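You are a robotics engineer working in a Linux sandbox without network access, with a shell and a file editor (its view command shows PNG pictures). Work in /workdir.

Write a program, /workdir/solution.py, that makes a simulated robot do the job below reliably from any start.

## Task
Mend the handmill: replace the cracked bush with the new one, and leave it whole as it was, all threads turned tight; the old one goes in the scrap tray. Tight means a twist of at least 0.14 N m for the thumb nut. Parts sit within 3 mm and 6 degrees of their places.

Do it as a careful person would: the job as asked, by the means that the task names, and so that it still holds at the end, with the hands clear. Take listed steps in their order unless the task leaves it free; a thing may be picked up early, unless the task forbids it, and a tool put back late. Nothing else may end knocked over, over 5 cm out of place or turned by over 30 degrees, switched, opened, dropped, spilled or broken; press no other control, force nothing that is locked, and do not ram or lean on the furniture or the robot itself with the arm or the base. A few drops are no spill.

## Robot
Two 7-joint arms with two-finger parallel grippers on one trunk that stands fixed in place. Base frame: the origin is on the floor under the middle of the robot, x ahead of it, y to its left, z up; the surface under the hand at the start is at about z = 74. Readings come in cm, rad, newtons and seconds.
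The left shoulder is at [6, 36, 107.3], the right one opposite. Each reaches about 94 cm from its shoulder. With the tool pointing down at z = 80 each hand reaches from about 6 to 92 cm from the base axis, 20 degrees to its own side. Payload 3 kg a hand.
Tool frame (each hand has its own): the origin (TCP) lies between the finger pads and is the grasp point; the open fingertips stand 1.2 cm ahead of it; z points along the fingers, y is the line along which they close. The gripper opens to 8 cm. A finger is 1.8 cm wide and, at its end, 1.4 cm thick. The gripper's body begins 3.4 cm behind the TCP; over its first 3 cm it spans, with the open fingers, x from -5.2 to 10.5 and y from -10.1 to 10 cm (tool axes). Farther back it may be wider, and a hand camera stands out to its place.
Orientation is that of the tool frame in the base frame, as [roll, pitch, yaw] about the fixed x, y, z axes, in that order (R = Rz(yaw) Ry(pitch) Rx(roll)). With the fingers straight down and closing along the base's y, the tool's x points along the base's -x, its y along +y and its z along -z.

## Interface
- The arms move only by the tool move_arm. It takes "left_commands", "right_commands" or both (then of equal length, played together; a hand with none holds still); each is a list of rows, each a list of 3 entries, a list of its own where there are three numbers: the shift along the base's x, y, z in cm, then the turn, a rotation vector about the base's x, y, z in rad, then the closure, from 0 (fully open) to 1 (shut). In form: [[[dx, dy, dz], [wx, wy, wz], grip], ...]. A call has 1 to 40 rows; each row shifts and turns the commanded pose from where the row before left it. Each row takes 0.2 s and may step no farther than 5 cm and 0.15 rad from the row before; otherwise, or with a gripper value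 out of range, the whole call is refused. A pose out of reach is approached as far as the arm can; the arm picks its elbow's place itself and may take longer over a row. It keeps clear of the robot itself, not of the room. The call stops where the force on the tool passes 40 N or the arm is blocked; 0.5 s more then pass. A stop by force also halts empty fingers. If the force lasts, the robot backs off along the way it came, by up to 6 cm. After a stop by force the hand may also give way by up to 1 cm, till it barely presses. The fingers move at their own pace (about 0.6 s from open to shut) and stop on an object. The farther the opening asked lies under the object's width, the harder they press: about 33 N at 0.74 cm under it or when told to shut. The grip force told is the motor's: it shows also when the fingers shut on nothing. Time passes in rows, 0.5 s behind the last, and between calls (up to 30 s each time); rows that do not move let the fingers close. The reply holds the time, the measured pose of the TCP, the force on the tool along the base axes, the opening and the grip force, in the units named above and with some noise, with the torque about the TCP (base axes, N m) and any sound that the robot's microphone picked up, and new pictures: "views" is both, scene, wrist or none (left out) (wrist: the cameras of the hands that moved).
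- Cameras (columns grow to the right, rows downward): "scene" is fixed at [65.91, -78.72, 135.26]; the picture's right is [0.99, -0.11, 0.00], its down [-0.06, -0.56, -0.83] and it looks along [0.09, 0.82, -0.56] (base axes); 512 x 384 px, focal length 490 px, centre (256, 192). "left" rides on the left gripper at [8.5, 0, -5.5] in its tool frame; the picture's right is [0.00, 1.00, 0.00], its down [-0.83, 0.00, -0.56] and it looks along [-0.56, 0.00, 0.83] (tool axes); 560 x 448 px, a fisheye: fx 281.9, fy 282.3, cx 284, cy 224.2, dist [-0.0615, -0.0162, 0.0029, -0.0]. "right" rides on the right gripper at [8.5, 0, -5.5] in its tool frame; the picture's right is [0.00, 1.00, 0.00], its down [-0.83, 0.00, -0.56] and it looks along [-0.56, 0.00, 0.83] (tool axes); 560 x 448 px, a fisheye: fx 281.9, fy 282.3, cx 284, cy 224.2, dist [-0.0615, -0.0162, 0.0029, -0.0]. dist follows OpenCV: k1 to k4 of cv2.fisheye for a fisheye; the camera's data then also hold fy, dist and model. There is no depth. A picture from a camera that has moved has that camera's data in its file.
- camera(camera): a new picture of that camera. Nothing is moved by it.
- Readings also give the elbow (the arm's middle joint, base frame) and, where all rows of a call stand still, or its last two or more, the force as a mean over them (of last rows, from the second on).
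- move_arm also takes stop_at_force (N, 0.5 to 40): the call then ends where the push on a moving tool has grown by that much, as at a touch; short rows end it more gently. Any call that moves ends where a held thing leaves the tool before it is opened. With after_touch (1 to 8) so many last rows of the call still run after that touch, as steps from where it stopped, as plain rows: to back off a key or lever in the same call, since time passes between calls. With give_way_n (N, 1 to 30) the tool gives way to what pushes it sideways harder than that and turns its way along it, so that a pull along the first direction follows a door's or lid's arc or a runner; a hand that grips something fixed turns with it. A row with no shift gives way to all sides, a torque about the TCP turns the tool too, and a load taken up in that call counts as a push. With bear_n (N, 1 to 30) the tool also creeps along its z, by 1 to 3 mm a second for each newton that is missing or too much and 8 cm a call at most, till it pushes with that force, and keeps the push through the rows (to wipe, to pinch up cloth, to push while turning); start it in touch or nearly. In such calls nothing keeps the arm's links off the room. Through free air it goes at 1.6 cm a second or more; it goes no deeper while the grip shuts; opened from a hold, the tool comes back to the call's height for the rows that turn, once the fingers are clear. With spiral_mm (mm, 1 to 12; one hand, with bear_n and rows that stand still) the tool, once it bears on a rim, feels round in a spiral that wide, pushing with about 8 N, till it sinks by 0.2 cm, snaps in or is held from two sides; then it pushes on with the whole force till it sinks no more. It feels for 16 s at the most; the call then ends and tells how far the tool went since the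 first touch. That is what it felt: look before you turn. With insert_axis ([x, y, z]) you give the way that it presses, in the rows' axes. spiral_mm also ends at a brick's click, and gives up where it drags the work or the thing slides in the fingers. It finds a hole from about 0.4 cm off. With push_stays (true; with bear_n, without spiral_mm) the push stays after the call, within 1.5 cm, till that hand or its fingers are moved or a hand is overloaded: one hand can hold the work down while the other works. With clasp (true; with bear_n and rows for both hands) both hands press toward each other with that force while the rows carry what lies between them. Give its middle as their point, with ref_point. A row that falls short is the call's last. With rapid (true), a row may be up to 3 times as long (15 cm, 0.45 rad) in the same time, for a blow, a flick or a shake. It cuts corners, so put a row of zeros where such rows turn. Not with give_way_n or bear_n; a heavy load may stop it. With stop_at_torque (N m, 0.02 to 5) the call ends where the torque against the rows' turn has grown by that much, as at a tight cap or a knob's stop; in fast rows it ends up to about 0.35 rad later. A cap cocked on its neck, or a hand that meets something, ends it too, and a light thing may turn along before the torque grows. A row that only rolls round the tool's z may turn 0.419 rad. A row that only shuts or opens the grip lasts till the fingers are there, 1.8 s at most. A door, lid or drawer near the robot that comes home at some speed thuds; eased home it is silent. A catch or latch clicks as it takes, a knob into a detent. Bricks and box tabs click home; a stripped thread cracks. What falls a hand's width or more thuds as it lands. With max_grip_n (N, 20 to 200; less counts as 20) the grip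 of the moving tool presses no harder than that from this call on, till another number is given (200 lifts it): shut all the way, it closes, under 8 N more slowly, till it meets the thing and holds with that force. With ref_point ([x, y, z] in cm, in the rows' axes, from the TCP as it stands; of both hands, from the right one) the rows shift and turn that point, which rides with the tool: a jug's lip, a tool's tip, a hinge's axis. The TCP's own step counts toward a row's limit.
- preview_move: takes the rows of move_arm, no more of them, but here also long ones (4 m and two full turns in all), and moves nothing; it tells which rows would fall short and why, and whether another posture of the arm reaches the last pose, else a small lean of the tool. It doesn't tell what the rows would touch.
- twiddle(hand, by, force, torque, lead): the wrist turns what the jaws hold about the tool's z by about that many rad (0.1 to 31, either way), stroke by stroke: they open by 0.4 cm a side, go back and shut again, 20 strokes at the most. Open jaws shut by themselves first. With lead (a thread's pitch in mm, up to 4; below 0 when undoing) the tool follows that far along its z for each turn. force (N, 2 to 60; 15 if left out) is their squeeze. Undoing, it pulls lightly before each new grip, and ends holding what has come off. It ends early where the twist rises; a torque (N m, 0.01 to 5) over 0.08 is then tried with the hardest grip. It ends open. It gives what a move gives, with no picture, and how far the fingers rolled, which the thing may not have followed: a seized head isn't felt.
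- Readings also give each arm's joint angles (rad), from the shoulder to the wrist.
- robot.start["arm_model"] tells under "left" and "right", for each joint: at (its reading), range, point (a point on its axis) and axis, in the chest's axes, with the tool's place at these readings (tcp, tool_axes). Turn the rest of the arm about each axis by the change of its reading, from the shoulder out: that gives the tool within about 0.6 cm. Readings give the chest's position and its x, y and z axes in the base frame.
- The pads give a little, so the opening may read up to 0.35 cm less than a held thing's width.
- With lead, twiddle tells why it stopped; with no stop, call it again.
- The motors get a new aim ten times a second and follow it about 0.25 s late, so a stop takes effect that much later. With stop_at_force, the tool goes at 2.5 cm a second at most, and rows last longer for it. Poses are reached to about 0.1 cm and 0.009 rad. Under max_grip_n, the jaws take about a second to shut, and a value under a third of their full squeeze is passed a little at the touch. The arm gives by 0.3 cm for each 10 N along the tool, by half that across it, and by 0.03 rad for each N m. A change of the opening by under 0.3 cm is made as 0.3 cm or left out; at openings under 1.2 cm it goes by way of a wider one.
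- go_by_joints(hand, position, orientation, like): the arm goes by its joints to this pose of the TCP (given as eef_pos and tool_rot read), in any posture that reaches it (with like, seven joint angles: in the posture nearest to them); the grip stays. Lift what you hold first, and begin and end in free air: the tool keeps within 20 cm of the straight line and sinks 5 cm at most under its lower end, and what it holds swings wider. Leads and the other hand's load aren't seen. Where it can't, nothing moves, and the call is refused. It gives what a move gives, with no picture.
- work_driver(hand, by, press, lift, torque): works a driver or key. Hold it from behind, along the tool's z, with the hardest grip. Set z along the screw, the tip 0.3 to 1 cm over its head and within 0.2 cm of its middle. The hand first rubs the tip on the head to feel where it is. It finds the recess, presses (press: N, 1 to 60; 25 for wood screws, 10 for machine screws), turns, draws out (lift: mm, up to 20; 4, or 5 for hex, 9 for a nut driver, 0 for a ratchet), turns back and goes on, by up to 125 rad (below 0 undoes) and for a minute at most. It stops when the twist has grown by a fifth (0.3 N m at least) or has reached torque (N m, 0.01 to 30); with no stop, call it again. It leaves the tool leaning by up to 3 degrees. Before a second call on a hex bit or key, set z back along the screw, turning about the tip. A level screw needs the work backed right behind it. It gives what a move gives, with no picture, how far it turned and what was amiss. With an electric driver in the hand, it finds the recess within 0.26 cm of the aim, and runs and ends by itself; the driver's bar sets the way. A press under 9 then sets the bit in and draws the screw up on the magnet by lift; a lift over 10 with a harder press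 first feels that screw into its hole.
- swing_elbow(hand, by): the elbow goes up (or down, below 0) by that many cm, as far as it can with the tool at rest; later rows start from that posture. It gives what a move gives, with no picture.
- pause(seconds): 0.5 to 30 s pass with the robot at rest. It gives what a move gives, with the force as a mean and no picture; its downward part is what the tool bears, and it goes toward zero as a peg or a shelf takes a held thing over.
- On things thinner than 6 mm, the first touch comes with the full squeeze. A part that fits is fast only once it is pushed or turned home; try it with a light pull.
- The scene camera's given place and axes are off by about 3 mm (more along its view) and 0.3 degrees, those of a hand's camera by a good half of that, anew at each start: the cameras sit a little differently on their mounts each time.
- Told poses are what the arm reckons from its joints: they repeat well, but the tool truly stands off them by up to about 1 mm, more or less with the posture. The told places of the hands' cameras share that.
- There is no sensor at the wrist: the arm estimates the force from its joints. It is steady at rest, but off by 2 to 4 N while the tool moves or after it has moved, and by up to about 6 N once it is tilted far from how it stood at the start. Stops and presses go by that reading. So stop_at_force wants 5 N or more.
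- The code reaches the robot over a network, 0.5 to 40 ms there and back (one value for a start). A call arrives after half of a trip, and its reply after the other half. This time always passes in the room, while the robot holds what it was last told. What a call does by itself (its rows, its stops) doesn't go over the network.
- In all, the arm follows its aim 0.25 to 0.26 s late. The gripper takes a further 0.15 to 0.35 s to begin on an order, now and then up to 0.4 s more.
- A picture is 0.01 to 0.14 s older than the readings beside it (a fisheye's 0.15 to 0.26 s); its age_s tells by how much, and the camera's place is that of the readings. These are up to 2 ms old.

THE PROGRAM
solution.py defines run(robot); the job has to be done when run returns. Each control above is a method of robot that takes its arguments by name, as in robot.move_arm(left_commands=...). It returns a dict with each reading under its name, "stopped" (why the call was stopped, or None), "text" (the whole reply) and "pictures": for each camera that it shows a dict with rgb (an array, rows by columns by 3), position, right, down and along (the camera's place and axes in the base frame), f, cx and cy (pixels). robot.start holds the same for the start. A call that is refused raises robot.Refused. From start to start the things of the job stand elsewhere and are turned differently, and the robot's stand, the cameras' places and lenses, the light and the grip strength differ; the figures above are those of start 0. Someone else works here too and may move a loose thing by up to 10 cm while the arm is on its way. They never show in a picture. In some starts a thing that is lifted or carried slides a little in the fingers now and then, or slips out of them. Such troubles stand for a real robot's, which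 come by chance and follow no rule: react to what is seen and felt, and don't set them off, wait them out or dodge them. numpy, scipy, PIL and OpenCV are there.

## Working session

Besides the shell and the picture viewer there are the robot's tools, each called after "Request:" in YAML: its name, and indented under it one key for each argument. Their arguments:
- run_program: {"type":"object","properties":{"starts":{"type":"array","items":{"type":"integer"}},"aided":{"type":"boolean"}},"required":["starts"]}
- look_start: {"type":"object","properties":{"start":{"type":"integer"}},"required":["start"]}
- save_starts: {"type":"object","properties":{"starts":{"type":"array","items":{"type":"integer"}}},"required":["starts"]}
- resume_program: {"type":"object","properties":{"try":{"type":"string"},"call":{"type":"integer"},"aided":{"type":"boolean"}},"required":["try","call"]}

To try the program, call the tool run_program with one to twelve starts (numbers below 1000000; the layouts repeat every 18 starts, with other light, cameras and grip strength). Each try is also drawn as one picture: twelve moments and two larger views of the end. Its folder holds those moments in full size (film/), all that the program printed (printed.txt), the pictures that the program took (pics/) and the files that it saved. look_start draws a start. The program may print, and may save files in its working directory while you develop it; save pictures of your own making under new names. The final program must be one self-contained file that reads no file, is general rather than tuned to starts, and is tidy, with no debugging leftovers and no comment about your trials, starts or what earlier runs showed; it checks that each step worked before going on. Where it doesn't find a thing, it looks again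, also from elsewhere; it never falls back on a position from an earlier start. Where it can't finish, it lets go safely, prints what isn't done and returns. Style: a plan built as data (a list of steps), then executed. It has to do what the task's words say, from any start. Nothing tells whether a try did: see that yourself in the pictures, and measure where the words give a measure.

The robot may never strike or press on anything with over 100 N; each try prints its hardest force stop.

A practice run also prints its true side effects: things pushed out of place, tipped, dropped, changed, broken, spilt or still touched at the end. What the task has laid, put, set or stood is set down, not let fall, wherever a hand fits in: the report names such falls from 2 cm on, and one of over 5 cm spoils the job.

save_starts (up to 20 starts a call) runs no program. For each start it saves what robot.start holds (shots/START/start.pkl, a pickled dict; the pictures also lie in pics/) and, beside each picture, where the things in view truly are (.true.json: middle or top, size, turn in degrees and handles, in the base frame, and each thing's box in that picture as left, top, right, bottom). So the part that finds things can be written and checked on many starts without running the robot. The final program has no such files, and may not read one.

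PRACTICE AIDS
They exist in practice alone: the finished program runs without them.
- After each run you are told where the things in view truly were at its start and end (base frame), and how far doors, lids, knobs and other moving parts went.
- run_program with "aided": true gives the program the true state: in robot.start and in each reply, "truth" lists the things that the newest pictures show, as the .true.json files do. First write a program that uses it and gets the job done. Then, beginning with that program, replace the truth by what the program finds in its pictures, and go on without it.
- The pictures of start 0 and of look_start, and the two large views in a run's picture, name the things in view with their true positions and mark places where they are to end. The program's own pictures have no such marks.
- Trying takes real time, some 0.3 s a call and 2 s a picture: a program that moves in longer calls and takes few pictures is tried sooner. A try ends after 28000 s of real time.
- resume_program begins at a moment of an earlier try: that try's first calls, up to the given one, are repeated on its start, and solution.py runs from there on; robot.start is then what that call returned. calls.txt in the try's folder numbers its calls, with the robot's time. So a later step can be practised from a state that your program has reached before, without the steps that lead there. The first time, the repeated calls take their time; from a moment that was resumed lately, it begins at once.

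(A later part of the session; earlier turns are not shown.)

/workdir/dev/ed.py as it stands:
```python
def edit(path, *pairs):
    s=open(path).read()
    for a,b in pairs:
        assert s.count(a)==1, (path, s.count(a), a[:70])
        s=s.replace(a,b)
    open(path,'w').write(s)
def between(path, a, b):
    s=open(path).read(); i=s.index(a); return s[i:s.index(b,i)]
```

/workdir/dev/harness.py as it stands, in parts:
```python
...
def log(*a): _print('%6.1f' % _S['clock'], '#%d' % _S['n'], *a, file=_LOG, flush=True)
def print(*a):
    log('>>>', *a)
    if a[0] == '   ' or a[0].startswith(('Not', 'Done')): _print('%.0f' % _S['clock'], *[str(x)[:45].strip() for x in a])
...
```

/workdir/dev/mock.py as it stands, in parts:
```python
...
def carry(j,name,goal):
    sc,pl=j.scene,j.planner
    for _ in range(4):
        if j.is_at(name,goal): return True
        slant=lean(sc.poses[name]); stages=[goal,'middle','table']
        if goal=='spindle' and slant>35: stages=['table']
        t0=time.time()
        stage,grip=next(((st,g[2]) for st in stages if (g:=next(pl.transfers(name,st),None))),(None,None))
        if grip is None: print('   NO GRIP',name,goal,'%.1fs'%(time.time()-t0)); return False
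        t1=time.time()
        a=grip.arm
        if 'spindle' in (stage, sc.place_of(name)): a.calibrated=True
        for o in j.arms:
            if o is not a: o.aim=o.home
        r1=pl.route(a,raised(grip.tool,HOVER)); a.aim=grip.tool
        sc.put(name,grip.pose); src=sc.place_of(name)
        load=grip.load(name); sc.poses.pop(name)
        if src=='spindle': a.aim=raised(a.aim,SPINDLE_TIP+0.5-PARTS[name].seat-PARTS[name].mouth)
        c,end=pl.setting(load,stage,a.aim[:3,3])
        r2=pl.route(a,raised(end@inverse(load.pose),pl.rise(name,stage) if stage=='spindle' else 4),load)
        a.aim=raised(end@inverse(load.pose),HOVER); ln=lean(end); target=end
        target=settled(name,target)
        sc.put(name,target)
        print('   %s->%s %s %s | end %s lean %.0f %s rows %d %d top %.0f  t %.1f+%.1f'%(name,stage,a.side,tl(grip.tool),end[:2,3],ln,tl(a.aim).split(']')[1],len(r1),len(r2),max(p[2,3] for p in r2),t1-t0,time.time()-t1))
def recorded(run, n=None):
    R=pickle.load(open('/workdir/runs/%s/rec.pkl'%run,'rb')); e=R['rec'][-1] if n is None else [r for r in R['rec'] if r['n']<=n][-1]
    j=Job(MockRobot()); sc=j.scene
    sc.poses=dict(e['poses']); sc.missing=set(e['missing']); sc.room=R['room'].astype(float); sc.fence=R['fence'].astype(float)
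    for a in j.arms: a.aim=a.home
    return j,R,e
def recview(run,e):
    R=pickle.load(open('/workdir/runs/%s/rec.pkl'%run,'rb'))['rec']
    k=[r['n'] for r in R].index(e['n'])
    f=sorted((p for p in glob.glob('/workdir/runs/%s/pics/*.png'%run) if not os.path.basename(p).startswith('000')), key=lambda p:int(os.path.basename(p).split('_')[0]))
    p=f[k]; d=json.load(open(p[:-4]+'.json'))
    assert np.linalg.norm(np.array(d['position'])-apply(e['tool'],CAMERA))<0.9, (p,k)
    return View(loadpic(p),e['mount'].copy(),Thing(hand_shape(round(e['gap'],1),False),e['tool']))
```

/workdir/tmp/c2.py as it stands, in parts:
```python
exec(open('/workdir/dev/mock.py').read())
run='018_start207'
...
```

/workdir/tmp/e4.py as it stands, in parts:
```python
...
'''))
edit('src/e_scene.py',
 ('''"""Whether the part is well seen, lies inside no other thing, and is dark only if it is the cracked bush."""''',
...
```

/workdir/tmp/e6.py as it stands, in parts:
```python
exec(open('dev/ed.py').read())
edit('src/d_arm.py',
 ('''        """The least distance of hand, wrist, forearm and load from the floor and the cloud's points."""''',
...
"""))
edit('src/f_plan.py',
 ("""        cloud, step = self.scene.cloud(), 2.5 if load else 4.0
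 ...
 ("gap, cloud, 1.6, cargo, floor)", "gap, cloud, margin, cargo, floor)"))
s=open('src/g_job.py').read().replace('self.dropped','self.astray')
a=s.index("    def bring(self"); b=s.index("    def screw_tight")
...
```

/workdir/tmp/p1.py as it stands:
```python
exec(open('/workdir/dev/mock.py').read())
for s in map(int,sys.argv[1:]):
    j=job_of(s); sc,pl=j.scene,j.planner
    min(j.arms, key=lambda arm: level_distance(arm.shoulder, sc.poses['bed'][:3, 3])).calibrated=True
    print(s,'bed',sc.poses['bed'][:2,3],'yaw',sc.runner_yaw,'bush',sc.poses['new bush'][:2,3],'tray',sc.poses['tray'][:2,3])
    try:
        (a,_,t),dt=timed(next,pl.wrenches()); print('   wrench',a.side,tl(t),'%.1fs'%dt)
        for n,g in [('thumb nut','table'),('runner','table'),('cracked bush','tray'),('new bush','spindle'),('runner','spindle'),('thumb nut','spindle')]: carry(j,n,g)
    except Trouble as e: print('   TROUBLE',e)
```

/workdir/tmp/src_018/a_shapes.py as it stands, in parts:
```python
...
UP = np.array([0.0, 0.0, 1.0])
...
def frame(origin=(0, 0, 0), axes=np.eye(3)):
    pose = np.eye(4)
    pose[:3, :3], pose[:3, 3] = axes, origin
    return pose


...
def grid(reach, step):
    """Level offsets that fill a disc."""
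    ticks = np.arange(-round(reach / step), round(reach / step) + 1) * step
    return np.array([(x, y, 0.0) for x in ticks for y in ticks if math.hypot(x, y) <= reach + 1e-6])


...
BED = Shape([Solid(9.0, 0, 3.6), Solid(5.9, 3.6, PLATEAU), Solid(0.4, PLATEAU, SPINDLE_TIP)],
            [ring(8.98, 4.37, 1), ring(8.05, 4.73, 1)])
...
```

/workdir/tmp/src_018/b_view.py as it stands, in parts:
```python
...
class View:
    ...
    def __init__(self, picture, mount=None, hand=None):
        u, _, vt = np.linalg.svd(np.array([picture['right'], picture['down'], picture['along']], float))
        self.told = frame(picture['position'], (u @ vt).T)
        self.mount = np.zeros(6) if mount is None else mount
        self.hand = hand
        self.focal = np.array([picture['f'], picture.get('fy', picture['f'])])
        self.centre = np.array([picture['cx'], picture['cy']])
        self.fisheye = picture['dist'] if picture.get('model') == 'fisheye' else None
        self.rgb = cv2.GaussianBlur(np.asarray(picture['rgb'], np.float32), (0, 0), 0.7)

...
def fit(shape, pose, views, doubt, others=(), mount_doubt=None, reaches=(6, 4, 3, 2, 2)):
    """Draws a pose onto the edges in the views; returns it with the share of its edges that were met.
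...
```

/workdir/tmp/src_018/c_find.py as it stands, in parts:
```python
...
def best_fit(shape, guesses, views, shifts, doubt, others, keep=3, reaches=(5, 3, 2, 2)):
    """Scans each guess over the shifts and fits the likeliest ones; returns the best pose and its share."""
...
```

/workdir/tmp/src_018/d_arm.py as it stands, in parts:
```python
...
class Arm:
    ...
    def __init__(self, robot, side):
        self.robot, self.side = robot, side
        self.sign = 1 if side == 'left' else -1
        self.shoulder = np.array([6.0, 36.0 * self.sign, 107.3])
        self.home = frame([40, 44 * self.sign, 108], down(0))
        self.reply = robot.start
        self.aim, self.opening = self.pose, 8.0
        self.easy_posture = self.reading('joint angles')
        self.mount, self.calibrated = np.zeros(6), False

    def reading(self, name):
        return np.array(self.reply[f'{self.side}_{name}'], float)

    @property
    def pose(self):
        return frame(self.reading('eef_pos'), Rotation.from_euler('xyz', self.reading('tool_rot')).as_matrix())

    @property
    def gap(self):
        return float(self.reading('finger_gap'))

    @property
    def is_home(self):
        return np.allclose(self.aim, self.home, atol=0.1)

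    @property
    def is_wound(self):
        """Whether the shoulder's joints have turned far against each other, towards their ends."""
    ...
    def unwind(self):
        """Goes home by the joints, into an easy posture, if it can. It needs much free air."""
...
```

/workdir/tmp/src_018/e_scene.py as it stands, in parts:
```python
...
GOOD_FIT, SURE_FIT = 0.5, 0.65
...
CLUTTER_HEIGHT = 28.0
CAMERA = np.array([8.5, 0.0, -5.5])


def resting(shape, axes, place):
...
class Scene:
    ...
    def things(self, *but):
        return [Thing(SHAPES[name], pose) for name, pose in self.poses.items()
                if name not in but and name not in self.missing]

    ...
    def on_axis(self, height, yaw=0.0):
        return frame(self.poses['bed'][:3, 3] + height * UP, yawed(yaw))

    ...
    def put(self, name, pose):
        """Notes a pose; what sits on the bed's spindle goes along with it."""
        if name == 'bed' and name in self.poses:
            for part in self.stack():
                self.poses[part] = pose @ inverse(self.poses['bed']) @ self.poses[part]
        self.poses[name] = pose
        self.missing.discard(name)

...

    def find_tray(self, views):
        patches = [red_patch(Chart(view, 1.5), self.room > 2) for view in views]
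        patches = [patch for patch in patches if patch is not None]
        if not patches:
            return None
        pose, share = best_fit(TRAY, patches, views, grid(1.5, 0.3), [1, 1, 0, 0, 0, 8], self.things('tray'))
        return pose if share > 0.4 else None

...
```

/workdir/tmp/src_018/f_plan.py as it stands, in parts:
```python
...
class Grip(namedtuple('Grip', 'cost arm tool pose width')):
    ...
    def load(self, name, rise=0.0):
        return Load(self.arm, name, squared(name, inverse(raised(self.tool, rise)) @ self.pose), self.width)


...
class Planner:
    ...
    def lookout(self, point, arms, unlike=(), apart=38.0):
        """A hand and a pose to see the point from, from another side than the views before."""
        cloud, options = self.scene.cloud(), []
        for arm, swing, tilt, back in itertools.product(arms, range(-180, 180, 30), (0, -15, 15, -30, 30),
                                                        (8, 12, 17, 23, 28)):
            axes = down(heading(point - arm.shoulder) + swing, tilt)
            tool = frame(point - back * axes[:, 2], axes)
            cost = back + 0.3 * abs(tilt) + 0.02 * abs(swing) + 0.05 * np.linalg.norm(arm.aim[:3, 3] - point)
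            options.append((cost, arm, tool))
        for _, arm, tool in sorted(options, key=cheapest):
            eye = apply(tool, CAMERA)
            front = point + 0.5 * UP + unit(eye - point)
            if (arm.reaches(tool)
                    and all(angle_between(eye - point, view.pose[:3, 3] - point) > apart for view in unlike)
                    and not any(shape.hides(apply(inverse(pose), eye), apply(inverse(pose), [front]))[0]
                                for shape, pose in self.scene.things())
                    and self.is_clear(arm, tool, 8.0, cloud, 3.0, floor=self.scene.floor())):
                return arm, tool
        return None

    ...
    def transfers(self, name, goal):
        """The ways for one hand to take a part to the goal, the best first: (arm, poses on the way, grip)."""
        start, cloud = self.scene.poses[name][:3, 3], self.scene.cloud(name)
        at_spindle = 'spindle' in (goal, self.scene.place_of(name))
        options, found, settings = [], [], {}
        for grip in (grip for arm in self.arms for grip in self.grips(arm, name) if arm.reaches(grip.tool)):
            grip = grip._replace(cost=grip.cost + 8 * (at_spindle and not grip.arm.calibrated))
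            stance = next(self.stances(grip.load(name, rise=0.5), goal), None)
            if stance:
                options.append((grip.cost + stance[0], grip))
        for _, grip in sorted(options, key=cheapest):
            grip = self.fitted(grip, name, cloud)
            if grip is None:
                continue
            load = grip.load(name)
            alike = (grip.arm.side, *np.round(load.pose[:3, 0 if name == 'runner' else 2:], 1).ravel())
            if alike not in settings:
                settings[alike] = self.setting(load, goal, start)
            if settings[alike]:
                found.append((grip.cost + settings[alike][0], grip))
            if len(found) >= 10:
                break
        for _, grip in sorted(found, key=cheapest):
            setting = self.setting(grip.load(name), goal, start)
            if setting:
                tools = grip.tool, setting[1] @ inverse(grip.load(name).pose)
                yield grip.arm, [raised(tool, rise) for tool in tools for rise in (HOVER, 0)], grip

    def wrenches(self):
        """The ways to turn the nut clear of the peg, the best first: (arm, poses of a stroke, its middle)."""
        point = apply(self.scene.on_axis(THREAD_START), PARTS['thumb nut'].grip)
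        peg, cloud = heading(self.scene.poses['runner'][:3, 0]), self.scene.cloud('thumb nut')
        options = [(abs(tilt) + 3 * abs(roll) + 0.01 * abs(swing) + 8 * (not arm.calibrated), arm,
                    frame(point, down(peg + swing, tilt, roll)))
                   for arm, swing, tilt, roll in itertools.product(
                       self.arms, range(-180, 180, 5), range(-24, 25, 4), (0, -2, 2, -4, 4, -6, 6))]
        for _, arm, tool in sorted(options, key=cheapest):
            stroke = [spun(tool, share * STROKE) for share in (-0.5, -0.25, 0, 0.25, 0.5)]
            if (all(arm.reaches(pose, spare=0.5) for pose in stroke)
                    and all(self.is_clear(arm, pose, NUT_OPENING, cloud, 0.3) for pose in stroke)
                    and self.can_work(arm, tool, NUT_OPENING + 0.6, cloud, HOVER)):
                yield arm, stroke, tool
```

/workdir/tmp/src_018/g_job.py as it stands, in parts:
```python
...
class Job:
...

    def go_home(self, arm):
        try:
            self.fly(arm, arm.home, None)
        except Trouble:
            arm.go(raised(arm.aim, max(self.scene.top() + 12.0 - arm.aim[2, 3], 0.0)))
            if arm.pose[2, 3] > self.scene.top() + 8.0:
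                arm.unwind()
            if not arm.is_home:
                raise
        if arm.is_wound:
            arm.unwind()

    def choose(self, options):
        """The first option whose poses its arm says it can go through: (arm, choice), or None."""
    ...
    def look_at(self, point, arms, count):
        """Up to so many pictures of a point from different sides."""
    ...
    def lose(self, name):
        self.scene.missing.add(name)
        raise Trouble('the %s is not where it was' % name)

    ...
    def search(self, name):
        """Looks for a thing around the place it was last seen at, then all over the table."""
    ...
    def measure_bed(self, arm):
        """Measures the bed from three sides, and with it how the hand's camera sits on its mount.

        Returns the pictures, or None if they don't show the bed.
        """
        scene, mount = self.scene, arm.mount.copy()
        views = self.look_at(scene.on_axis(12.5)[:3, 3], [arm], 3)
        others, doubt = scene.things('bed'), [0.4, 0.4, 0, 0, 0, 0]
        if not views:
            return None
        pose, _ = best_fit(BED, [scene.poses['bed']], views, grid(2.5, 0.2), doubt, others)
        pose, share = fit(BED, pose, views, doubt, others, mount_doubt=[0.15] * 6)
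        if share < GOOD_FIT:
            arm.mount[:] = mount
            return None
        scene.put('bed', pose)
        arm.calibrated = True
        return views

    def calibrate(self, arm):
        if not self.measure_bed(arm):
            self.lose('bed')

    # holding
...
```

```bash
cd /workdir && cat dev/ed.py && cat > tmp/e1.py <<'E'
exec(open('/workdir/dev/ed.py').read())
edit('src/g_job.py',
("""        scene, mount = self.scene, arm.mount.copy()
        views = self.look_at(scene.on_axis(12.5)[:3, 3], [arm], 3)
        others, doubt = scene.things('bed'), [0.4, 0.4, 0, 0, 0, 0]
        if not views:
            return None
        pose, _ = best_fit(BED, [scene.poses['bed']], views, grid(2.5, 0.2), doubt, others)
        pose, share = fit(BED, pose, views, doubt, others, mount_doubt=[0.15] * 6)
        if share < GOOD_FIT:
            arm.mount[:] = mount
            return None
        scene.put('bed', pose)
        arm.calibrated = True
        return views

    def calibrate(self, arm):
        if not self.measure_bed(arm):
            self.lose('bed')
""",
"""        views = self.look_at(self.scene.on_axis(12.5)[:3, 3], [arm], 3)
        if not (views and self.scene.fit_bed_and_mount(views)):
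            return None
        arm.distrust = 0.0
        return views

    def calibrate(self, arm):
        if not self.measure_bed(arm):
            arm.distrust *= 4
            self.lose('bed')
"""),
("""    def go_home(self, arm):
        try:
""","""    def go_home(self, arm):
        was_wound = arm.is_wound
        try:
"""),
("""        if arm.is_wound:
            arm.unwind()

""","""        if was_wound or arm.is_wound:
            arm.unwind()

"""))
edit('src/e_scene.py',
("""    def find_tray(self, views):
""","""    def fit_bed_and_mount(self, views):
        \"\"\"Fits the bed and the mount that these views share; returns whether they show the bed.\"\"\"
        mount, others, doubt = views[0].mount, self.things('bed'), [0.4, 0.4, 0, 0, 0, 0]
        best = (GOOD_FIT, None, mount.copy())
        for start in mount + np.outer([0, 0.4, -0.4], np.eye(6)[2]):
            mount[:] = start
            pose, _ = best_fit(BED, [self.poses['bed']], views, grid(2.5, 0.2), doubt, others)
            pose, share = fit(BED, pose, views, doubt, others, MOUNT_DOUBT, reaches=(9, 6, 4, 3, 2, 2))
            if share > best[0]:
                best = (share, pose, mount.copy())
        _, pose, mount[:] = best
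        if pose is not None:
            self.put('bed', pose)
        return pose is not None

    def find_tray(self, views):
"""),
("""CAMERA = np.array([8.5, 0.0, -5.5])
""","""CAMERA = np.array([8.5, 0.0, -5.5])
MOUNT_DOUBT = [0.15, 0.15, 0.25, 0.15, 0.15, 0.15]
"""))
edit('src/d_arm.py',
("""        self.mount, self.calibrated = np.zeros(6), False
""","""        self.mount = np.zeros(6)
        self.distrust = 8.0  # the cost of using this hand at the spindle until its camera's mount is measured
"""),
("""    @property
    def is_home(self):
""","""    @property
    def calibrated(self):
        return not self.distrust

    @property
    def is_home(self):
"""))
edit('src/f_plan.py',
("grip.cost + 8 * (at_spindle and not grip.arm.calibrated)","grip.cost + at_spindle * grip.arm.distrust"),
("0.01 * abs(swing) + 8 * (not arm.calibrated), arm,","0.01 * abs(swing) + arm.distrust, arm,"))
edit('dev/mock.py',("a.calibrated=True","a.distrust=0.0"))
E
python3 tmp/e1.py && grep -rn "calibrated" tmp/*.py dev/*.py | grep "=" | grep -v "==" | head; cat > tmp/c3.py <<'E'
exec(open('/workdir/dev/mock.py').read())
import re
rng=np.random.default_rng(int(sys.argv[1]))
out=[]
for f in sorted(glob.glob('runs/01[678]_*/log.txt'))[int(sys.argv[1])::2]:
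    run=f.split('/')[1]; R=pickle.load(open('runs/%s/rec.pkl'%run,'rb'))['rec']
    seen=set()
    for l in open(f):
        m=re.search(r'#(\d+) measure_bed (\w+) ',l)
        if not m or m[2] in seen: continue
        seen.add(m[2])
        es=[e for e in R if e['n']<=int(m[1])][-3:]
        if any(e['side']!=m[2] for e in es): continue
        j,_,_=recorded(run,es[0]['n']); sc=j.scene; p0=dict(sc.poses)
        views=[recview(run,e) for e in es]; mt=np.zeros(6)
        for v in views: v.mount=mt
        t0=time.time(); ok=sc.fit_bed_and_mount(views); dt=time.time()-t0
        ref=mt.copy(); bed=sc.poses['bed'][:3,3].copy(); told=[v.told.copy() for v in views]; res=[]
        for k in range(2):
            true=np.array([*rng.choice([-0.33,0.33],2),rng.choice([-0.75,0.75])])
            for v,t in zip(views,told): v.told=t@frame(ref[:3]-true)
            mt[:]=0; sc.poses=dict(p0)
            o=sc.fit_bed_and_mount(views); res.append((o,round(float(np.linalg.norm(sc.poses['bed'][:3,3]-bed)),2),round(float(np.linalg.norm(mt[:3]-true)),2)))
        if not ok or any(not r[0] or r[1]>0.05 or r[2]>0.1 for r in res) or '207' in run: print(run,m[2],ok,ref,res,'%.1fs'%dt)
        out.append(res)
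print(len(out), np.max([r[1:] for x in out for r in x],axis=0), dt)
E
export OMP_NUM_THREADS=1; python3 tmp/c3.py 0 > tmp/c3a.txt & python3 tmp/c3.py 1; wait; cat tmp/c3a.txt
```

```text
def edit(path, *pairs):
    s=open(path).read()
    for a,b in pairs:
        assert s.count(a)==1, (path, s.count(a), a[:70])
        s=s.replace(a,b)
    open(path,'w').write(s)
def between(path, a, b):
    s=open(path).read(); i=s.index(a); return s[i:s.index(b,i)]
tmp/e1.py:14:        arm.calibrated = True
tmp/e1.py:69:("""        self.mount, self.calibrated = np.zeros(6), False
tmp/e1.py:85:edit('dev/mock.py',("a.calibrated=True","a.distrust=0.0"))
tmp/p1.py:4:    min(j.arms, key=lambda arm: level_distance(arm.shoulder, sc.poses['bed'][:3, 3])).calibrated=True
tmp/p3.py:5:    min(j.arms, key=lambda arm: level_distance(arm.shoulder, sc.poses['bed'][:3, 3])).calibrated=True
tmp/p5.py:14:    min(j.arms, key=lambda arm: level_distance(arm.shoulder, sc.poses['bed'][:3, 3])).calibrated=True
016_start109 right True [ 0.23  0.06 -0.49 -0.02  0.12  0.06] [(False, 0.28, 0.88), (False, 0.28, 0.88)] 0.5s
016_start111 right True [ 0.12 -0.1   0.22  0.04  0.07  0.04] [(True, 0.0, 0.08), (True, 0.0, 0.11)] 0.5s
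016_start111 left True [ 0.28  0.06  0.21 -0.01  0.13  0.05] [(False, 0.09, 0.88), (False, 0.09, 0.88)] 0.5s
016_start115 right True [-0.01 -0.13  0.01  0.06  0.02  0.01] [(True, 0.0, 0.08), (False, 0.23, 0.88)] 0.5s
016_start115 left True [ 0.03  0.01  0.17 -0.04  0.01  0.01] [(False, 0.17, 0.88), (False, 0.17, 0.88)] 0.5s
016_start121 right True [-0.09  0.14 -0.2  -0.08 -0.03 -0.  ] [(False, 0.25, 0.88), (False, 0.25, 0.88)] 0.5s
016_start123 right True [-0.06  0.08  0.05 -0.05 -0.    0.02] [(True, 0.01, 0.11), (True, 0.01, 0.1)] 0.4s
016_start125 right True [-0.09  0.12  0.1  -0.07 -0.03 -0.01] [(False, 0.28, 0.88), (False, 0.28, 0.88)] 0.5s
017_start114 right True [-0.04  0.03  0.03 -0.02  0.    0.02] [(False, 0.33, 0.88), (True, 0.0, 0.1)] 0.5s
017_start114 left True [ 0.01  0.1   0.23 -0.07  0.02  0.01] [(True, 0.0, 0.08), (False, 0.09, 0.88)] 0.5s
017_start117 right True [ 0.1  -0.05  0.04  0.02  0.07  0.01] [(True, 0.01, 0.12), (True, 0.0, 0.1)] 0.5s
017_start117 left True [ 0.03  0.09  0.06 -0.03  0.05  0.01] [(False, 0.16, 0.88), (False, 0.16, 0.88)] 0.5s
017_start119 left True [ 0.09 -0.08  0.21  0.01  0.04  0.02] [(False, 0.23, 0.88), (False, 0.23, 0.88)] 0.5s
017_start126 right True [ 0.1   0.15  0.16 -0.09  0.06  0.03] [(False, 0.89, 0.88), (True, 0.0, 0.13)] 0.5s
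017_start126 left True [-0.1   0.15 -0.02 -0.1  -0.05  0.04] [(False, 0.07, 0.88), (False, 0.07, 0.88)] 0.5s
017_start133 right True [ 0.13 -0.02 -0.01  0.    0.09  0.04] [(True, 0.0, 0.11), (False, 0.31, 0.88)] 0.5s
017_start133 left True [ 0.07  0.02 -0.1   0.02  0.06  0.04] [(False, 0.06, 0.88), (True, 0.01, 0.08)] 0.6s
017_start142 right True [ 0.08  0.1   0.09 -0.07  0.06  0.02] [(False, 0.33, 0.88), (False, 0.33, 0.88)] 0.5s
018_start118 right True [-0.05 -0.05  0.17  0.02  0.    0.01] [(False, 0.23, 0.88), (False, 0.23, 0.88)] 0.5s
018_start118 left True [ 0.06  0.07  0.19 -0.05  0.03  0.01] [(False, 0.02, 0.88), (False, 0.02, 0.88)] 0.5s
018_start201 right True [ 0.12 -0.01 -0.03 -0.    0.08  0.04] [(True, 0.0, 0.11), (True, 0.0, 0.07)] 0.5s
018_start201 left True [ 0.14  0.12  0.03 -0.06  0.12  0.01] [(True, 0.0, 0.11), (False, 0.15, 0.88)] 0.5s
018_start203 left True [-0.08 -0.07  0.02  0.02 -0.02 -0.02] [(False, 0.22, 0.88), (False, 0.22, 0.88)] 0.5s
018_start205 right True [ 0.11  0.03  0.18 -0.03  0.05  0.05] [(False, 0.08, 0.88), (False, 0.08, 0.88)] 0.5s
018_start205 left True [-0.11  0.    0.33 -0.04 -0.05 -0.02] [(False, 0.07, 0.88), (False, 0.07, 0.88)] 0.5s
018_start207 right True [ 0.04  0.01  0.14 -0.02  0.02  0.02] [(True, 0.0, 0.08), (True, 0.0, 0.09)] 0.5s
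018_start207 left True [ 0.11  0.15  0.53 -0.08  0.08  0.04] [(True, 0.0, 0.1), (True, 0.0, 0.04)] 0.5s
018_start209 right True [ 0.15 -0.01  0.09  0.    0.09  0.02] [(False, 0.31, 0.88), (False, 0.31, 0.88)] 0.5s
30 [0.89 0.88] 0.5226905345916748
016_start108 right True [ 0.11 -0.04  0.04  0.02  0.07  0.03] [(False, 0.28, 0.88), (False, 0.28, 0.88)] 0.5s
016_start108 left True [-0.04  0.14  0.06 -0.05 -0.    0.04] [(False, 0.06, 0.88), (False, 0.06, 0.88)] 0.5s
016_start110 right True [ 0.04  0.09  0.04 -0.06  0.03  0.02] [(False, 0.29, 0.88), (False, 0.29, 0.88)] 0.5s
016_start112 right True [ 0.14 -0.21  0.06  0.1   0.09  0.05] [(True, 0.0, 0.11), (True, 0.0, 0.11)] 0.5s
016_start112 left True [-0.02 -0.07 -0.31  0.04  0.01  0.01] [(False, 0.12, 0.88), (False, 0.12, 0.88)] 0.4s
016_start120 right True [ 0.19 -0.2   0.44  0.07  0.12  0.05] [(False, 0.23, 0.88), (False, 0.23, 0.88)] 0.5s
016_start120 left True [ 0.08 -0.08 -0.03  0.01  0.06  0.02] [(False, 0.13, 0.88), (False, 0.13, 0.88)] 0.5s
016_start122 right True [ 0.12  0.07  0.34 -0.06  0.06  0.02] [(False, 0.25, 0.88), (False, 0.25, 0.88)] 0.5s
016_start124 right True [ 0.08 -0.06 -0.07  0.01  0.06  0.01] [(False, 0.31, 0.88), (True, 0.0, 0.1)] 0.5s
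017_start113 left True [-0.12  0.26 -0.03 -0.13 -0.05 -0.  ] [(True, 0.0, 0.09), (False, 0.54, 0.88)] 0.5s
017_start116 right True [ 0.19 -0.03  0.04  0.01  0.12  0.03] [(False, 0.38, 0.88), (True, 0.0, 0.13)] 0.5s
017_start118 right True [-0.06 -0.05  0.17  0.02 -0.01  0.01] [(False, 0.21, 0.88), (False, 0.21, 0.88)] 0.5s
017_start118 left True [ 0.06  0.07  0.2  -0.05  0.03  0.01] [(False, 0.06, 0.88), (False, 0.06, 0.88)] 0.5s
017_start124 right True [ 0.07 -0.04 -0.04  0.01  0.04  0.03] [(True, 0.0, 0.07), (False, 0.32, 0.88)] 0.5s
017_start129 right True [-0.03  0.05  0.   -0.05  0.   -0.01] [(False, 0.29, 0.88), (False, 0.29, 0.88)] 0.5s
017_start129 left True [-0.04  0.02  0.06  0.01  0.01 -0.02] [(True, 0.0, 0.06), (False, 0.13, 0.88)] 0.5s
017_start141 right True [ 0.12 -0.03  0.08 -0.01  0.06  0.02] [(True, 0.0, 0.11), (True, 0.0, 0.07)] 0.5s
018_start116 right True [ 0.19 -0.04  0.04  0.    0.11  0.04] [(True, 0.0, 0.12), (False, 0.36, 0.88)] 0.5s
018_start202 right True [ 0.01 -0.08  0.09  0.02  0.02  0.02] [(False, 0.18, 0.88), (True, 0.0, 0.11)] 0.5s
018_start204 right True [ 0.03 -0.1  -0.23  0.06  0.04  0.02] [(False, 0.05, 0.88), (False, 0.05, 0.88)] 0.5s
018_start204 left True [-0.09 -0.04  0.01  0.   -0.03 -0.01] [(False, 0.05, 0.88), (True, 0.0, 0.1)] 0.5s
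018_start206 right True [ 0.18 -0.09 -0.22  0.03  0.1   0.03] [(True, 0.0, 0.06), (False, 0.33, 0.88)] 0.5s
018_start208 right True [ 0.16  0.06 -0.31 -0.01  0.07  0.03] [(False, 0.45, 0.88), (False, 0.45, 0.88)] 0.5s
018_start208 left True [-0.01  0.11  0.16 -0.06  0.01  0.01] [(True, 0.0, 0.09), (False, 0.15, 0.88)] 0.5s
26 [0.54 0.88] 0.541165828704834
```

```bash
cd /workdir && sed -i 's/\.calibrated=True/.distrust=0.0/' tmp/p1.py tmp/p3.py tmp/p5.py && cat > tmp/e2.py <<'E'
exec(open('/workdir/dev/ed.py').read())
old=between('src/e_scene.py','    def fit_bed_and_mount','    def find_tray')
edit('src/e_scene.py',(old,'''    def fit_bed_and_mount(self, views):
        """Fits the bed and the mount that these views share; returns whether they show the bed.

        Each view alone sees the bed shifted by the mount's error, which gives the first guess of both.
        """
        mount, before, pose, others = views[0].mount, views[0].mount.copy(), self.poses['bed'], self.things('bed')
        shifts = np.vstack([grid(2.5, 0.25) + height * UP for height in np.arange(-0.9, 1.0, 0.3)])
        alone = [best_fit(BED, [pose], [view], shifts, [0.4, 0.4, 0.4, 0, 0, 0], others)[0] - pose for view in views]
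        slopes = np.vstack([np.hstack([np.eye(3)[:, :2], -view.pose[:3, :3]]) for view in views])
        x, y, *error = np.linalg.lstsq(slopes, np.concatenate([shift[:3, 3] for shift in alone]), rcond=0.1)[0]
        mount[:3] += error
        pose, share = fit(BED, frame([x, y, 0]) @ pose, views, [0.4, 0.4, 0, 0, 0, 0], others, MOUNT_DOUBT)
        if share > GOOD_FIT:
            self.put('bed', pose)
        else:
            mount[:] = before
        return share > GOOD_FIT

'''))
E
python3 tmp/e2.py; sed -i 's/r\[2\]>0.1 for/r[2]>0.2 for/' tmp/c3.py
export OMP_NUM_THREADS=1; python3 tmp/c3.py 0 > tmp/c3a.txt & python3 tmp/c3.py 1; wait; cat tmp/c3a.txt
```

```text
018_start207 right True [ 0.04  0.01  0.14 -0.02  0.02  0.03] [(True, 0.0, 0.08), (True, 0.0, 0.09)] 0.4s
018_start207 left True [ 0.11  0.15  0.53 -0.08  0.08  0.04] [(True, 0.0, 0.1), (True, 0.0, 0.04)] 0.5s
30 [0.01 0.13] 0.4536271095275879
26 [0.01 0.13] 0.46215176582336426
```

```bash
cd /workdir && cat > tmp/e3.py <<'E'
exec(open('/workdir/dev/ed.py').read())
edit('src/f_plan.py',("""            options.append((cost, arm, tool))
""","""            options.append((cost + arm.distrust, arm, tool))
"""))
edit('src/d_arm.py',("# the cost of using this hand at the spindle until its camera's mount is measured","# the cost of fine work with this hand until its camera's mount is measured"))
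E
python3 tmp/e3.py; cat tmp/q.py | head -30; python3 tmp/q.py 018; for s in 118 209 207; do echo == $s; grep -v "     mv" runs/018_start$s/log.txt | grep -A22 -B4 "slipped" | cut -c1-190; done
```

```text
import sys,re,glob,collections,numpy as np
D=collections.defaultdict(list)
for pat in sys.argv[1:]:
  for f in sorted(glob.glob('runs/%s*/log.txt'%pat)):
    for l in open(f):
        m=re.search(r'#(\d+) (measure|measure_load|identify) ([a-z ]+?)(?: at \[.*?\])? q([\d.]+)',l)
        if m: D[m[2],m[3]].append((float(m[4]),f.split('/')[1][-3:]+':'+m[1]))
        m=re.search(r'#(\d+) (turn_runner|nut_height).*?q([\d.]+)',l)
        if m: D[m[2],''].append((float(m[3]),f.split('/')[1][-3:]+':'+m[1]))
for k,v in sorted(D.items()):
    v.sort(); print(k,len(v),'med %.2f'%v[len(v)//2][0],' '.join('%.2f(%s)'%x for x in v[:9]))
('identify', 'new bush') 25 med 0.64 0.22(201:33) 0.25(118:25) 0.31(201:53) 0.33(118:39) 0.33(201:49) 0.35(118:25) 0.39(201:33) 0.42(118:21) 0.43(201:49)
('identify', 'thumb nut') 10 med 0.63 0.08(118:72) 0.30(118:76) 0.32(118:72) 0.42(209:154) 0.44(118:81) 0.63(209:148) 0.66(118:85) 0.66(209:154) 0.69(207:47)
('measure', 'bed') 109 med 0.76 0.47(202:132) 0.56(204:129) 0.62(207:69) 0.63(201:176) 0.63(208:131) 0.64(204:118) 0.64(208:120) 0.65(118:193) 0.65(205:133)
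('measure', 'cracked bush') 11 med 0.94 0.88(209:87) 0.90(201:128) 0.92(118:147) 0.93(204:88) 0.94(116:80) 0.94(200:79) 0.94(203:85) 0.94(205:89) 0.95(202:89)
('measure', 'new bush') 57 med 0.85 0.71(202:20) 0.72(118:153) 0.73(204:20) 0.75(204:95) 0.76(208:97) 0.78(118:133) 0.78(118:89) 0.78(200:49) 0.78(204:74)
('measure', 'runner') 71 med 0.81 0.71(208:114) 0.73(208:66) 0.74(203:21) 0.75(203:170) 0.76(203:67) 0.76(209:20) 0.77(203:130) 0.77(208:52) 0.78(201:58)
('measure', 'thumb nut') 60 med 0.88 0.63(209:160) 0.68(209:192) 0.69(209:175) 0.75(207:53) 0.77(207:65) 0.78(204:74) 0.81(207:71) 0.82(118:133) 0.83(207:83)
('measure', 'tray') 54 med 1.00 1.00(116:113) 1.00(116:49) 1.00(116:66) 1.00(116:74) 1.00(116:92) 1.00(118:133) 1.00(118:140) 1.00(118:160) 1.00(118:203)
('measure_load', 'cracked bush') 12 med 0.90 0.81(201:122) 0.86(209:81) 0.87(118:144) 0.87(204:82) 0.88(118:140) 0.89(200:73) 0.90(116:74) 0.90(205:83) 0.92(203:79)
('measure_load', 'new bush') 22 med 0.90 0.76(205:106) 0.79(204:105) 0.80(203:123) 0.83(116:97) 0.84(209:106) 0.85(208:107) 0.86(200:97) 0.87(201:148) 0.88(200:92)
('measure_load', 'runner') 34 med 0.74 0.67(205:121) 0.69(205:126) 0.70(205:58) 0.71(202:120) 0.71(202:66) 0.72(203:61) 0.72(208:124) 0.73(203:141) 0.73(206:112)
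('measure_load', 'thumb nut') 40 med 0.74 0.66(207:59) 0.70(203:159) 0.71(202:145) 0.71(208:145) 0.71(209:169) 0.72(118:209) 0.72(203:163) 0.72(206:131) 0.72(207:77)
('nut_height', '') 11 med 0.83 0.80(201:252) 0.80(208:204) 0.81(202:203) 0.83(118:270) 0.83(205:202) 0.83(206:215) 0.84(203:221) 0.86(116:199) 0.86(200:209)
('turn_runner', '') 12 med 0.78 0.73(204:12) 0.74(209:12) 0.75(208:12) 0.77(116:12) 0.77(202:12) 0.78(201:12) 0.78(206:12) 0.79(118:12) 0.79(200:12)
== 118
 154.2 #44 measure runner q0.80  
 283.0 #61 >>> lay the thumb nut aside
 283.0 #61 put_down thumb nut table [ 68. -23.  74.] lean 0
 283.0 #61 route right to [ 67.99 -23.04  78.61] yaw 12 slant 0 top 88.9 q [ 0.63  0.73 -0.13] 
 284.6 #62 >>>     the thumb nut slipped out of the fingers
 284.6 #62 route right to [ 67.66  -4.98 101.2 ] yaw 27 slant 0 top 101.2 q [ 0.6   0.66 -0.16] 
 289.2 #65 route right to [ 67.66  -4.98 101.2 ] yaw -63 slant 0 top 101.2 q [ 0.66  0.5  -0.24] 
 294.2 #67 spots thumb nut [[58.0, 73.0, 76.0], [80.0, 73.0, 76.0], [60.0, 0.0, 80.0], [66.0, -2.0, 85.0], [76.0, -7.0, 76.0], [90.0, 74.0, 76.0]] (1.3s)
 294.2 #67 route right to [ 40. -44. 108.] yaw 0 slant 0 top 108.0 q [ 0.86  0.53 -0.49] 
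 299.5 #68 route left to [57.5 73.  83.5] yaw 36 slant 0 top 108.0 q [-0.62 -0.68  0.35] 
 304.4 #70 route left to [57.5 73.  83.5] yaw -54 slant 0 top 93.3 q [-0.83  0.59  0.21] 
 310.3 #72 spots thumb nut [[69.0, 72.0, 76.0], [76.0, 74.0, 76.0], [52.0, 60.0, 76.0], [64.0, 40.0, 76.0], [109.0, 52.0, 76.0], [74.0, 66.0, 76.0], [105.0, 60.0, 76.0], [47.0, 68.0, 76.0]] 
 310.3 #72 identify thumb nut at [57.5 73.  75.5] q0.32  (1.4s)
 310.3 #72 identify thumb nut at [69.  72.5 75.5] q0.08  
 310.3 #72 route left to [78.15 72.07 83.23] yaw 27 slant 15 camdown top 93.3 q [-1.04  0.64  0.44] 
 319.6 #74 route left to [78.27 74.14 83.23] yaw -33 slant 15 camdown top 93.0 q [-0.58  1.01  0.17] 
 324.8 #76 spots thumb nut [[98.0, 73.0, 76.0], [66.0, 74.0, 76.0], [74.0, 8.0, 76.0], [108.0, 62.0, 76.0], [73.0, 61.0, 76.0], [130.0, 54.0, 76.0], [122.0, 37.0, 76.0], [76.0, 74.0, 76.0]] 
 324.8 #76 identify thumb nut at [76.  74.5 75.5] q0.30  (1.6s)
 324.8 #76 route left to [ 40.  44. 108.] yaw 0 slant 0 top 108.0 q [-0.73  1.22  0.42] 
 332.4 #77 route right to [59.5  0.  87.7] yaw 34 slant 0 top 108.0 q [ 0.56 -0.83 -0.68] 
 337.9 #79 route right to [59.5  0.  87.7] yaw 154 slant 0 top 93.3 q [ 1.05  0.6  -0.51] 
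 344.7 #81 spots thumb nut [[91.0, 4.0, 76.0], [68.0, -7.0, 80.0], [55.0, 71.0, 76.0], [65.0, 71.0, 76.0], [61.0, -6.0, 80.0], [68.0, 2.0, 85.0], [66.0, -18.0, 76.0], [63.0, 4.0, 80.0]] (1.6
 344.7 #81 identify thumb nut at [59.5  0.  79.7] q0.44  (5.0s)
 344.7 #81 route right to [67.66 -4.98 92.7 ] yaw 27 slant 0 top 93.4 q [ 0.77  0.54 -0.2 ] 
 357.6 #83 route right to [67.66 -4.98 92.7 ] yaw -63 slant 0 top 93.4 q [ 0.95  0.67 -0.59] 
 362.6 #85 spots thumb nut [[68.0, 2.0, 85.0], [68.0, 72.0, 76.0], [89.0, 73.0, 76.0], [72.0, -6.0, 80.0], [76.0, 72.0, 76.0], [64.0, -10.0, 76.0]] (1.5s)
 362.6 #85 identify thumb nut at [72.  -6.  79.7] q0.66  (7.3s)
== 209
 348.0 #131 measure tray q1.00  
 350.8 #133 measure thumb nut q0.83  
 357.2 #138 put_down thumb nut spindle [74.62 -5.85 84.7 ] lean 0
 357.2 #138 route right to [74.6  -5.86 89.3 ] yaw 39 slant 0 top 92.2 q [0.56 0.98 0.19] 
 359.5 #139 >>>     the thumb nut slipped out of the fingers
 359.5 #139 route right to [65.45  4.85 92.  ] yaw 34 slant 0 top 93.4 q [0.44 0.77 0.21] 
 363.7 #142 route right to [65.45  4.85 92.  ] yaw -56 slant 0 top 93.4 q [0.45 0.7  0.19] 
 368.6 #144 spots thumb nut [[67.0, 2.0, 76.0], [76.0, 8.0, 76.0], [78.0, 15.0, 76.0], [70.0, -16.0, 76.0], [86.0, 3.0, 76.0], [68.0, -20.0, 76.0]] (1.6s)
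 368.6 #144 route right to [67.   2.  83.5] yaw -28 slant 0 top 93.4 q [ 0.66  0.69 -0.07] 
 373.9 #146 route right to [66.93  4.07 83.23] yaw 92 slant 15 top 93.3 q [0.56 0.81 0.  ] (1.3s)
 381.7 #148 spots thumb nut [[68.0, 2.0, 76.0], [78.0, 14.0, 76.0], [76.0, 7.0, 76.0], [76.0, 0.0, 80.0], [66.0, -11.0, 76.0]] (1.2s)
 381.7 #148 identify thumb nut at [68.   1.5 75.5] q0.63  (4.4s)
 381.7 #148 route right to [ 40. -44. 108.] yaw 0 slant 0 top 108.0 q [0.48 0.98 0.23] 
 392.9 #149 route left to [76.5  8.5 83.5] yaw -51 slant 0 top 108.0 q [-0.05 -0.65 -0.17] 
 400.4 #152 route left to [76.5  8.5 83.5] yaw 39 slant 0 top 93.3 q [0.31 0.95 0.09] 
 407.1 #154 spots thumb nut [[67.0, 2.0, 76.0], [78.0, 8.0, 76.0], [78.0, -2.0, 80.0], [74.0, 18.0, 76.0], [84.0, 11.0, 76.0], [77.0, 4.0, 76.0], [82.0, 23.0, 76.0]] (1.5s)
 407.1 #154 identify thumb nut at [78.   8.  75.5] q0.42  (2.5s)
 407.1 #154 identify thumb nut at [67.   2.  75.5] q0.66  (1.4s)
 407.1 #155 choose ('left', '[67.18  2.22 75.72] yaw -30 slant 22 camdown cost 37') (4.2s)
 407.1 #155 route left to [67.18  2.22 92.9 ] yaw -30 slant 22 camdown top 93.6 q [ 0.46  0.95 -0.13] 
 423.3 #158 measure tray q1.00  
 423.3 #158 measure bed q0.67  
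 426.0 #160 measure thumb nut q0.63  
 433.1 #167 put_down thumb nut table [61.26 16.56 76.06] lean 110
 433.1 #167 route left to [60.78 16.72 79.02] yaw -19 slant 50 top 81.9 q [0.46 0.85 0.03] 
 437.8 #169 measure_load thumb nut q0.71 inhand [-0.72  0.01 -0.11]  
 446.0 #175 measure thumb nut q0.69  
== 207
  54.0 #20 measure runner q0.82  
 181.7 #37 >>> lay the thumb nut aside
 181.7 #37 put_down thumb nut table [ 62. -29.  74.] lean 0
 181.7 #37 route right to [ 62.   -29.    78.63] yaw 7 slant 0 top 88.9 q [0.08 0.85 0.37] 
 183.7 #38 >>>     the thumb nut slipped out of the fingers
 183.7 #38 route right to [ 69.   -19.85  92.  ] yaw 14 slant 0 top 93.4 q [-0.01  0.62  0.28] 
 188.7 #41 route right to [ 69.   -19.85  92.  ] yaw -76 slant 0 top 93.4 q [0.04 0.49 0.24] 
 193.6 #43 spots thumb nut [[56.0, -22.0, 76.0], [83.0, -20.0, 76.0], [77.0, -18.0, 80.0], [83.0, 14.0, 76.0], [112.0, 8.0, 76.0], [56.0, -36.0, 76.0], [60.0, -40.0, 76.0]] (1.3s)
 193.6 #43 route right to [ 56.5 -22.5  83.5] yaw 15 slant 0 top 93.4 q [ 0.27  0.48 -0.02] 
 200.5 #45 route right to [ 56.5 -22.5  83.5] yaw -75 slant 0 top 93.3 q [0.1  0.34 0.15] 
 206.5 #47 spots thumb nut [[57.0, -22.0, 76.0], [73.0, -20.0, 76.0], [51.0, -37.0, 76.0]] (1.4s)
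 206.5 #47 identify thumb nut at [ 57.  -22.   75.5] q0.69  (1.1s)
 206.5 #48 choose ('right', '[ 57.27 -22.01  75.74] yaw 165 slant 25 camdown cost 48') (3.5s)
 206.5 #48 route right to [ 57.27 -22.01  92.9 ] yaw 165 slant 25 camdown top 93.6 q [0.2  0.34 0.06] 
 226.4 #53 measure thumb nut q0.75  
 232.3 #57 put_down thumb nut table [ 63.39 -28.83  75.77] lean 100
 232.3 #57 route right to [ 63.04 -28.87  78.79] yaw 7 slant 52 top 78.8 q [-0.12  0.71  0.34] 
 239.5 #59 measure_load thumb nut q0.66 inhand [-0.53  0.1  -0.01]  
 247.9 #65 measure thumb nut q0.77  
 247.9 #66 choose ('right', '[ 61.96 -29.61  75.98] yaw 7 slant 31 camdown cost 49') 
 247.9 #66 route right to [ 61.96 -29.61  92.9 ] yaw 7 slant 31 camdown top 93.7 q [ 0.36  1.07 -0.39] 
 254.8 #69 measure bed q0.62  
 254.8 #69 measure new bush q0.91  
 257.4 #71 measure thumb nut q0.81  
 263.2 #75 put_down thumb nut table [ 62.2  -28.98  74.13] lean 8
 263.2 #75 route right to [ 62.44 -28.94  78.89] yaw 7 slant 50 top 78.9 q [-0.22  0.75  0.44] 
 267.9 #77 measure_load thumb nut q0.72 inhand [-1.01  0.09  1.1 ]  
```

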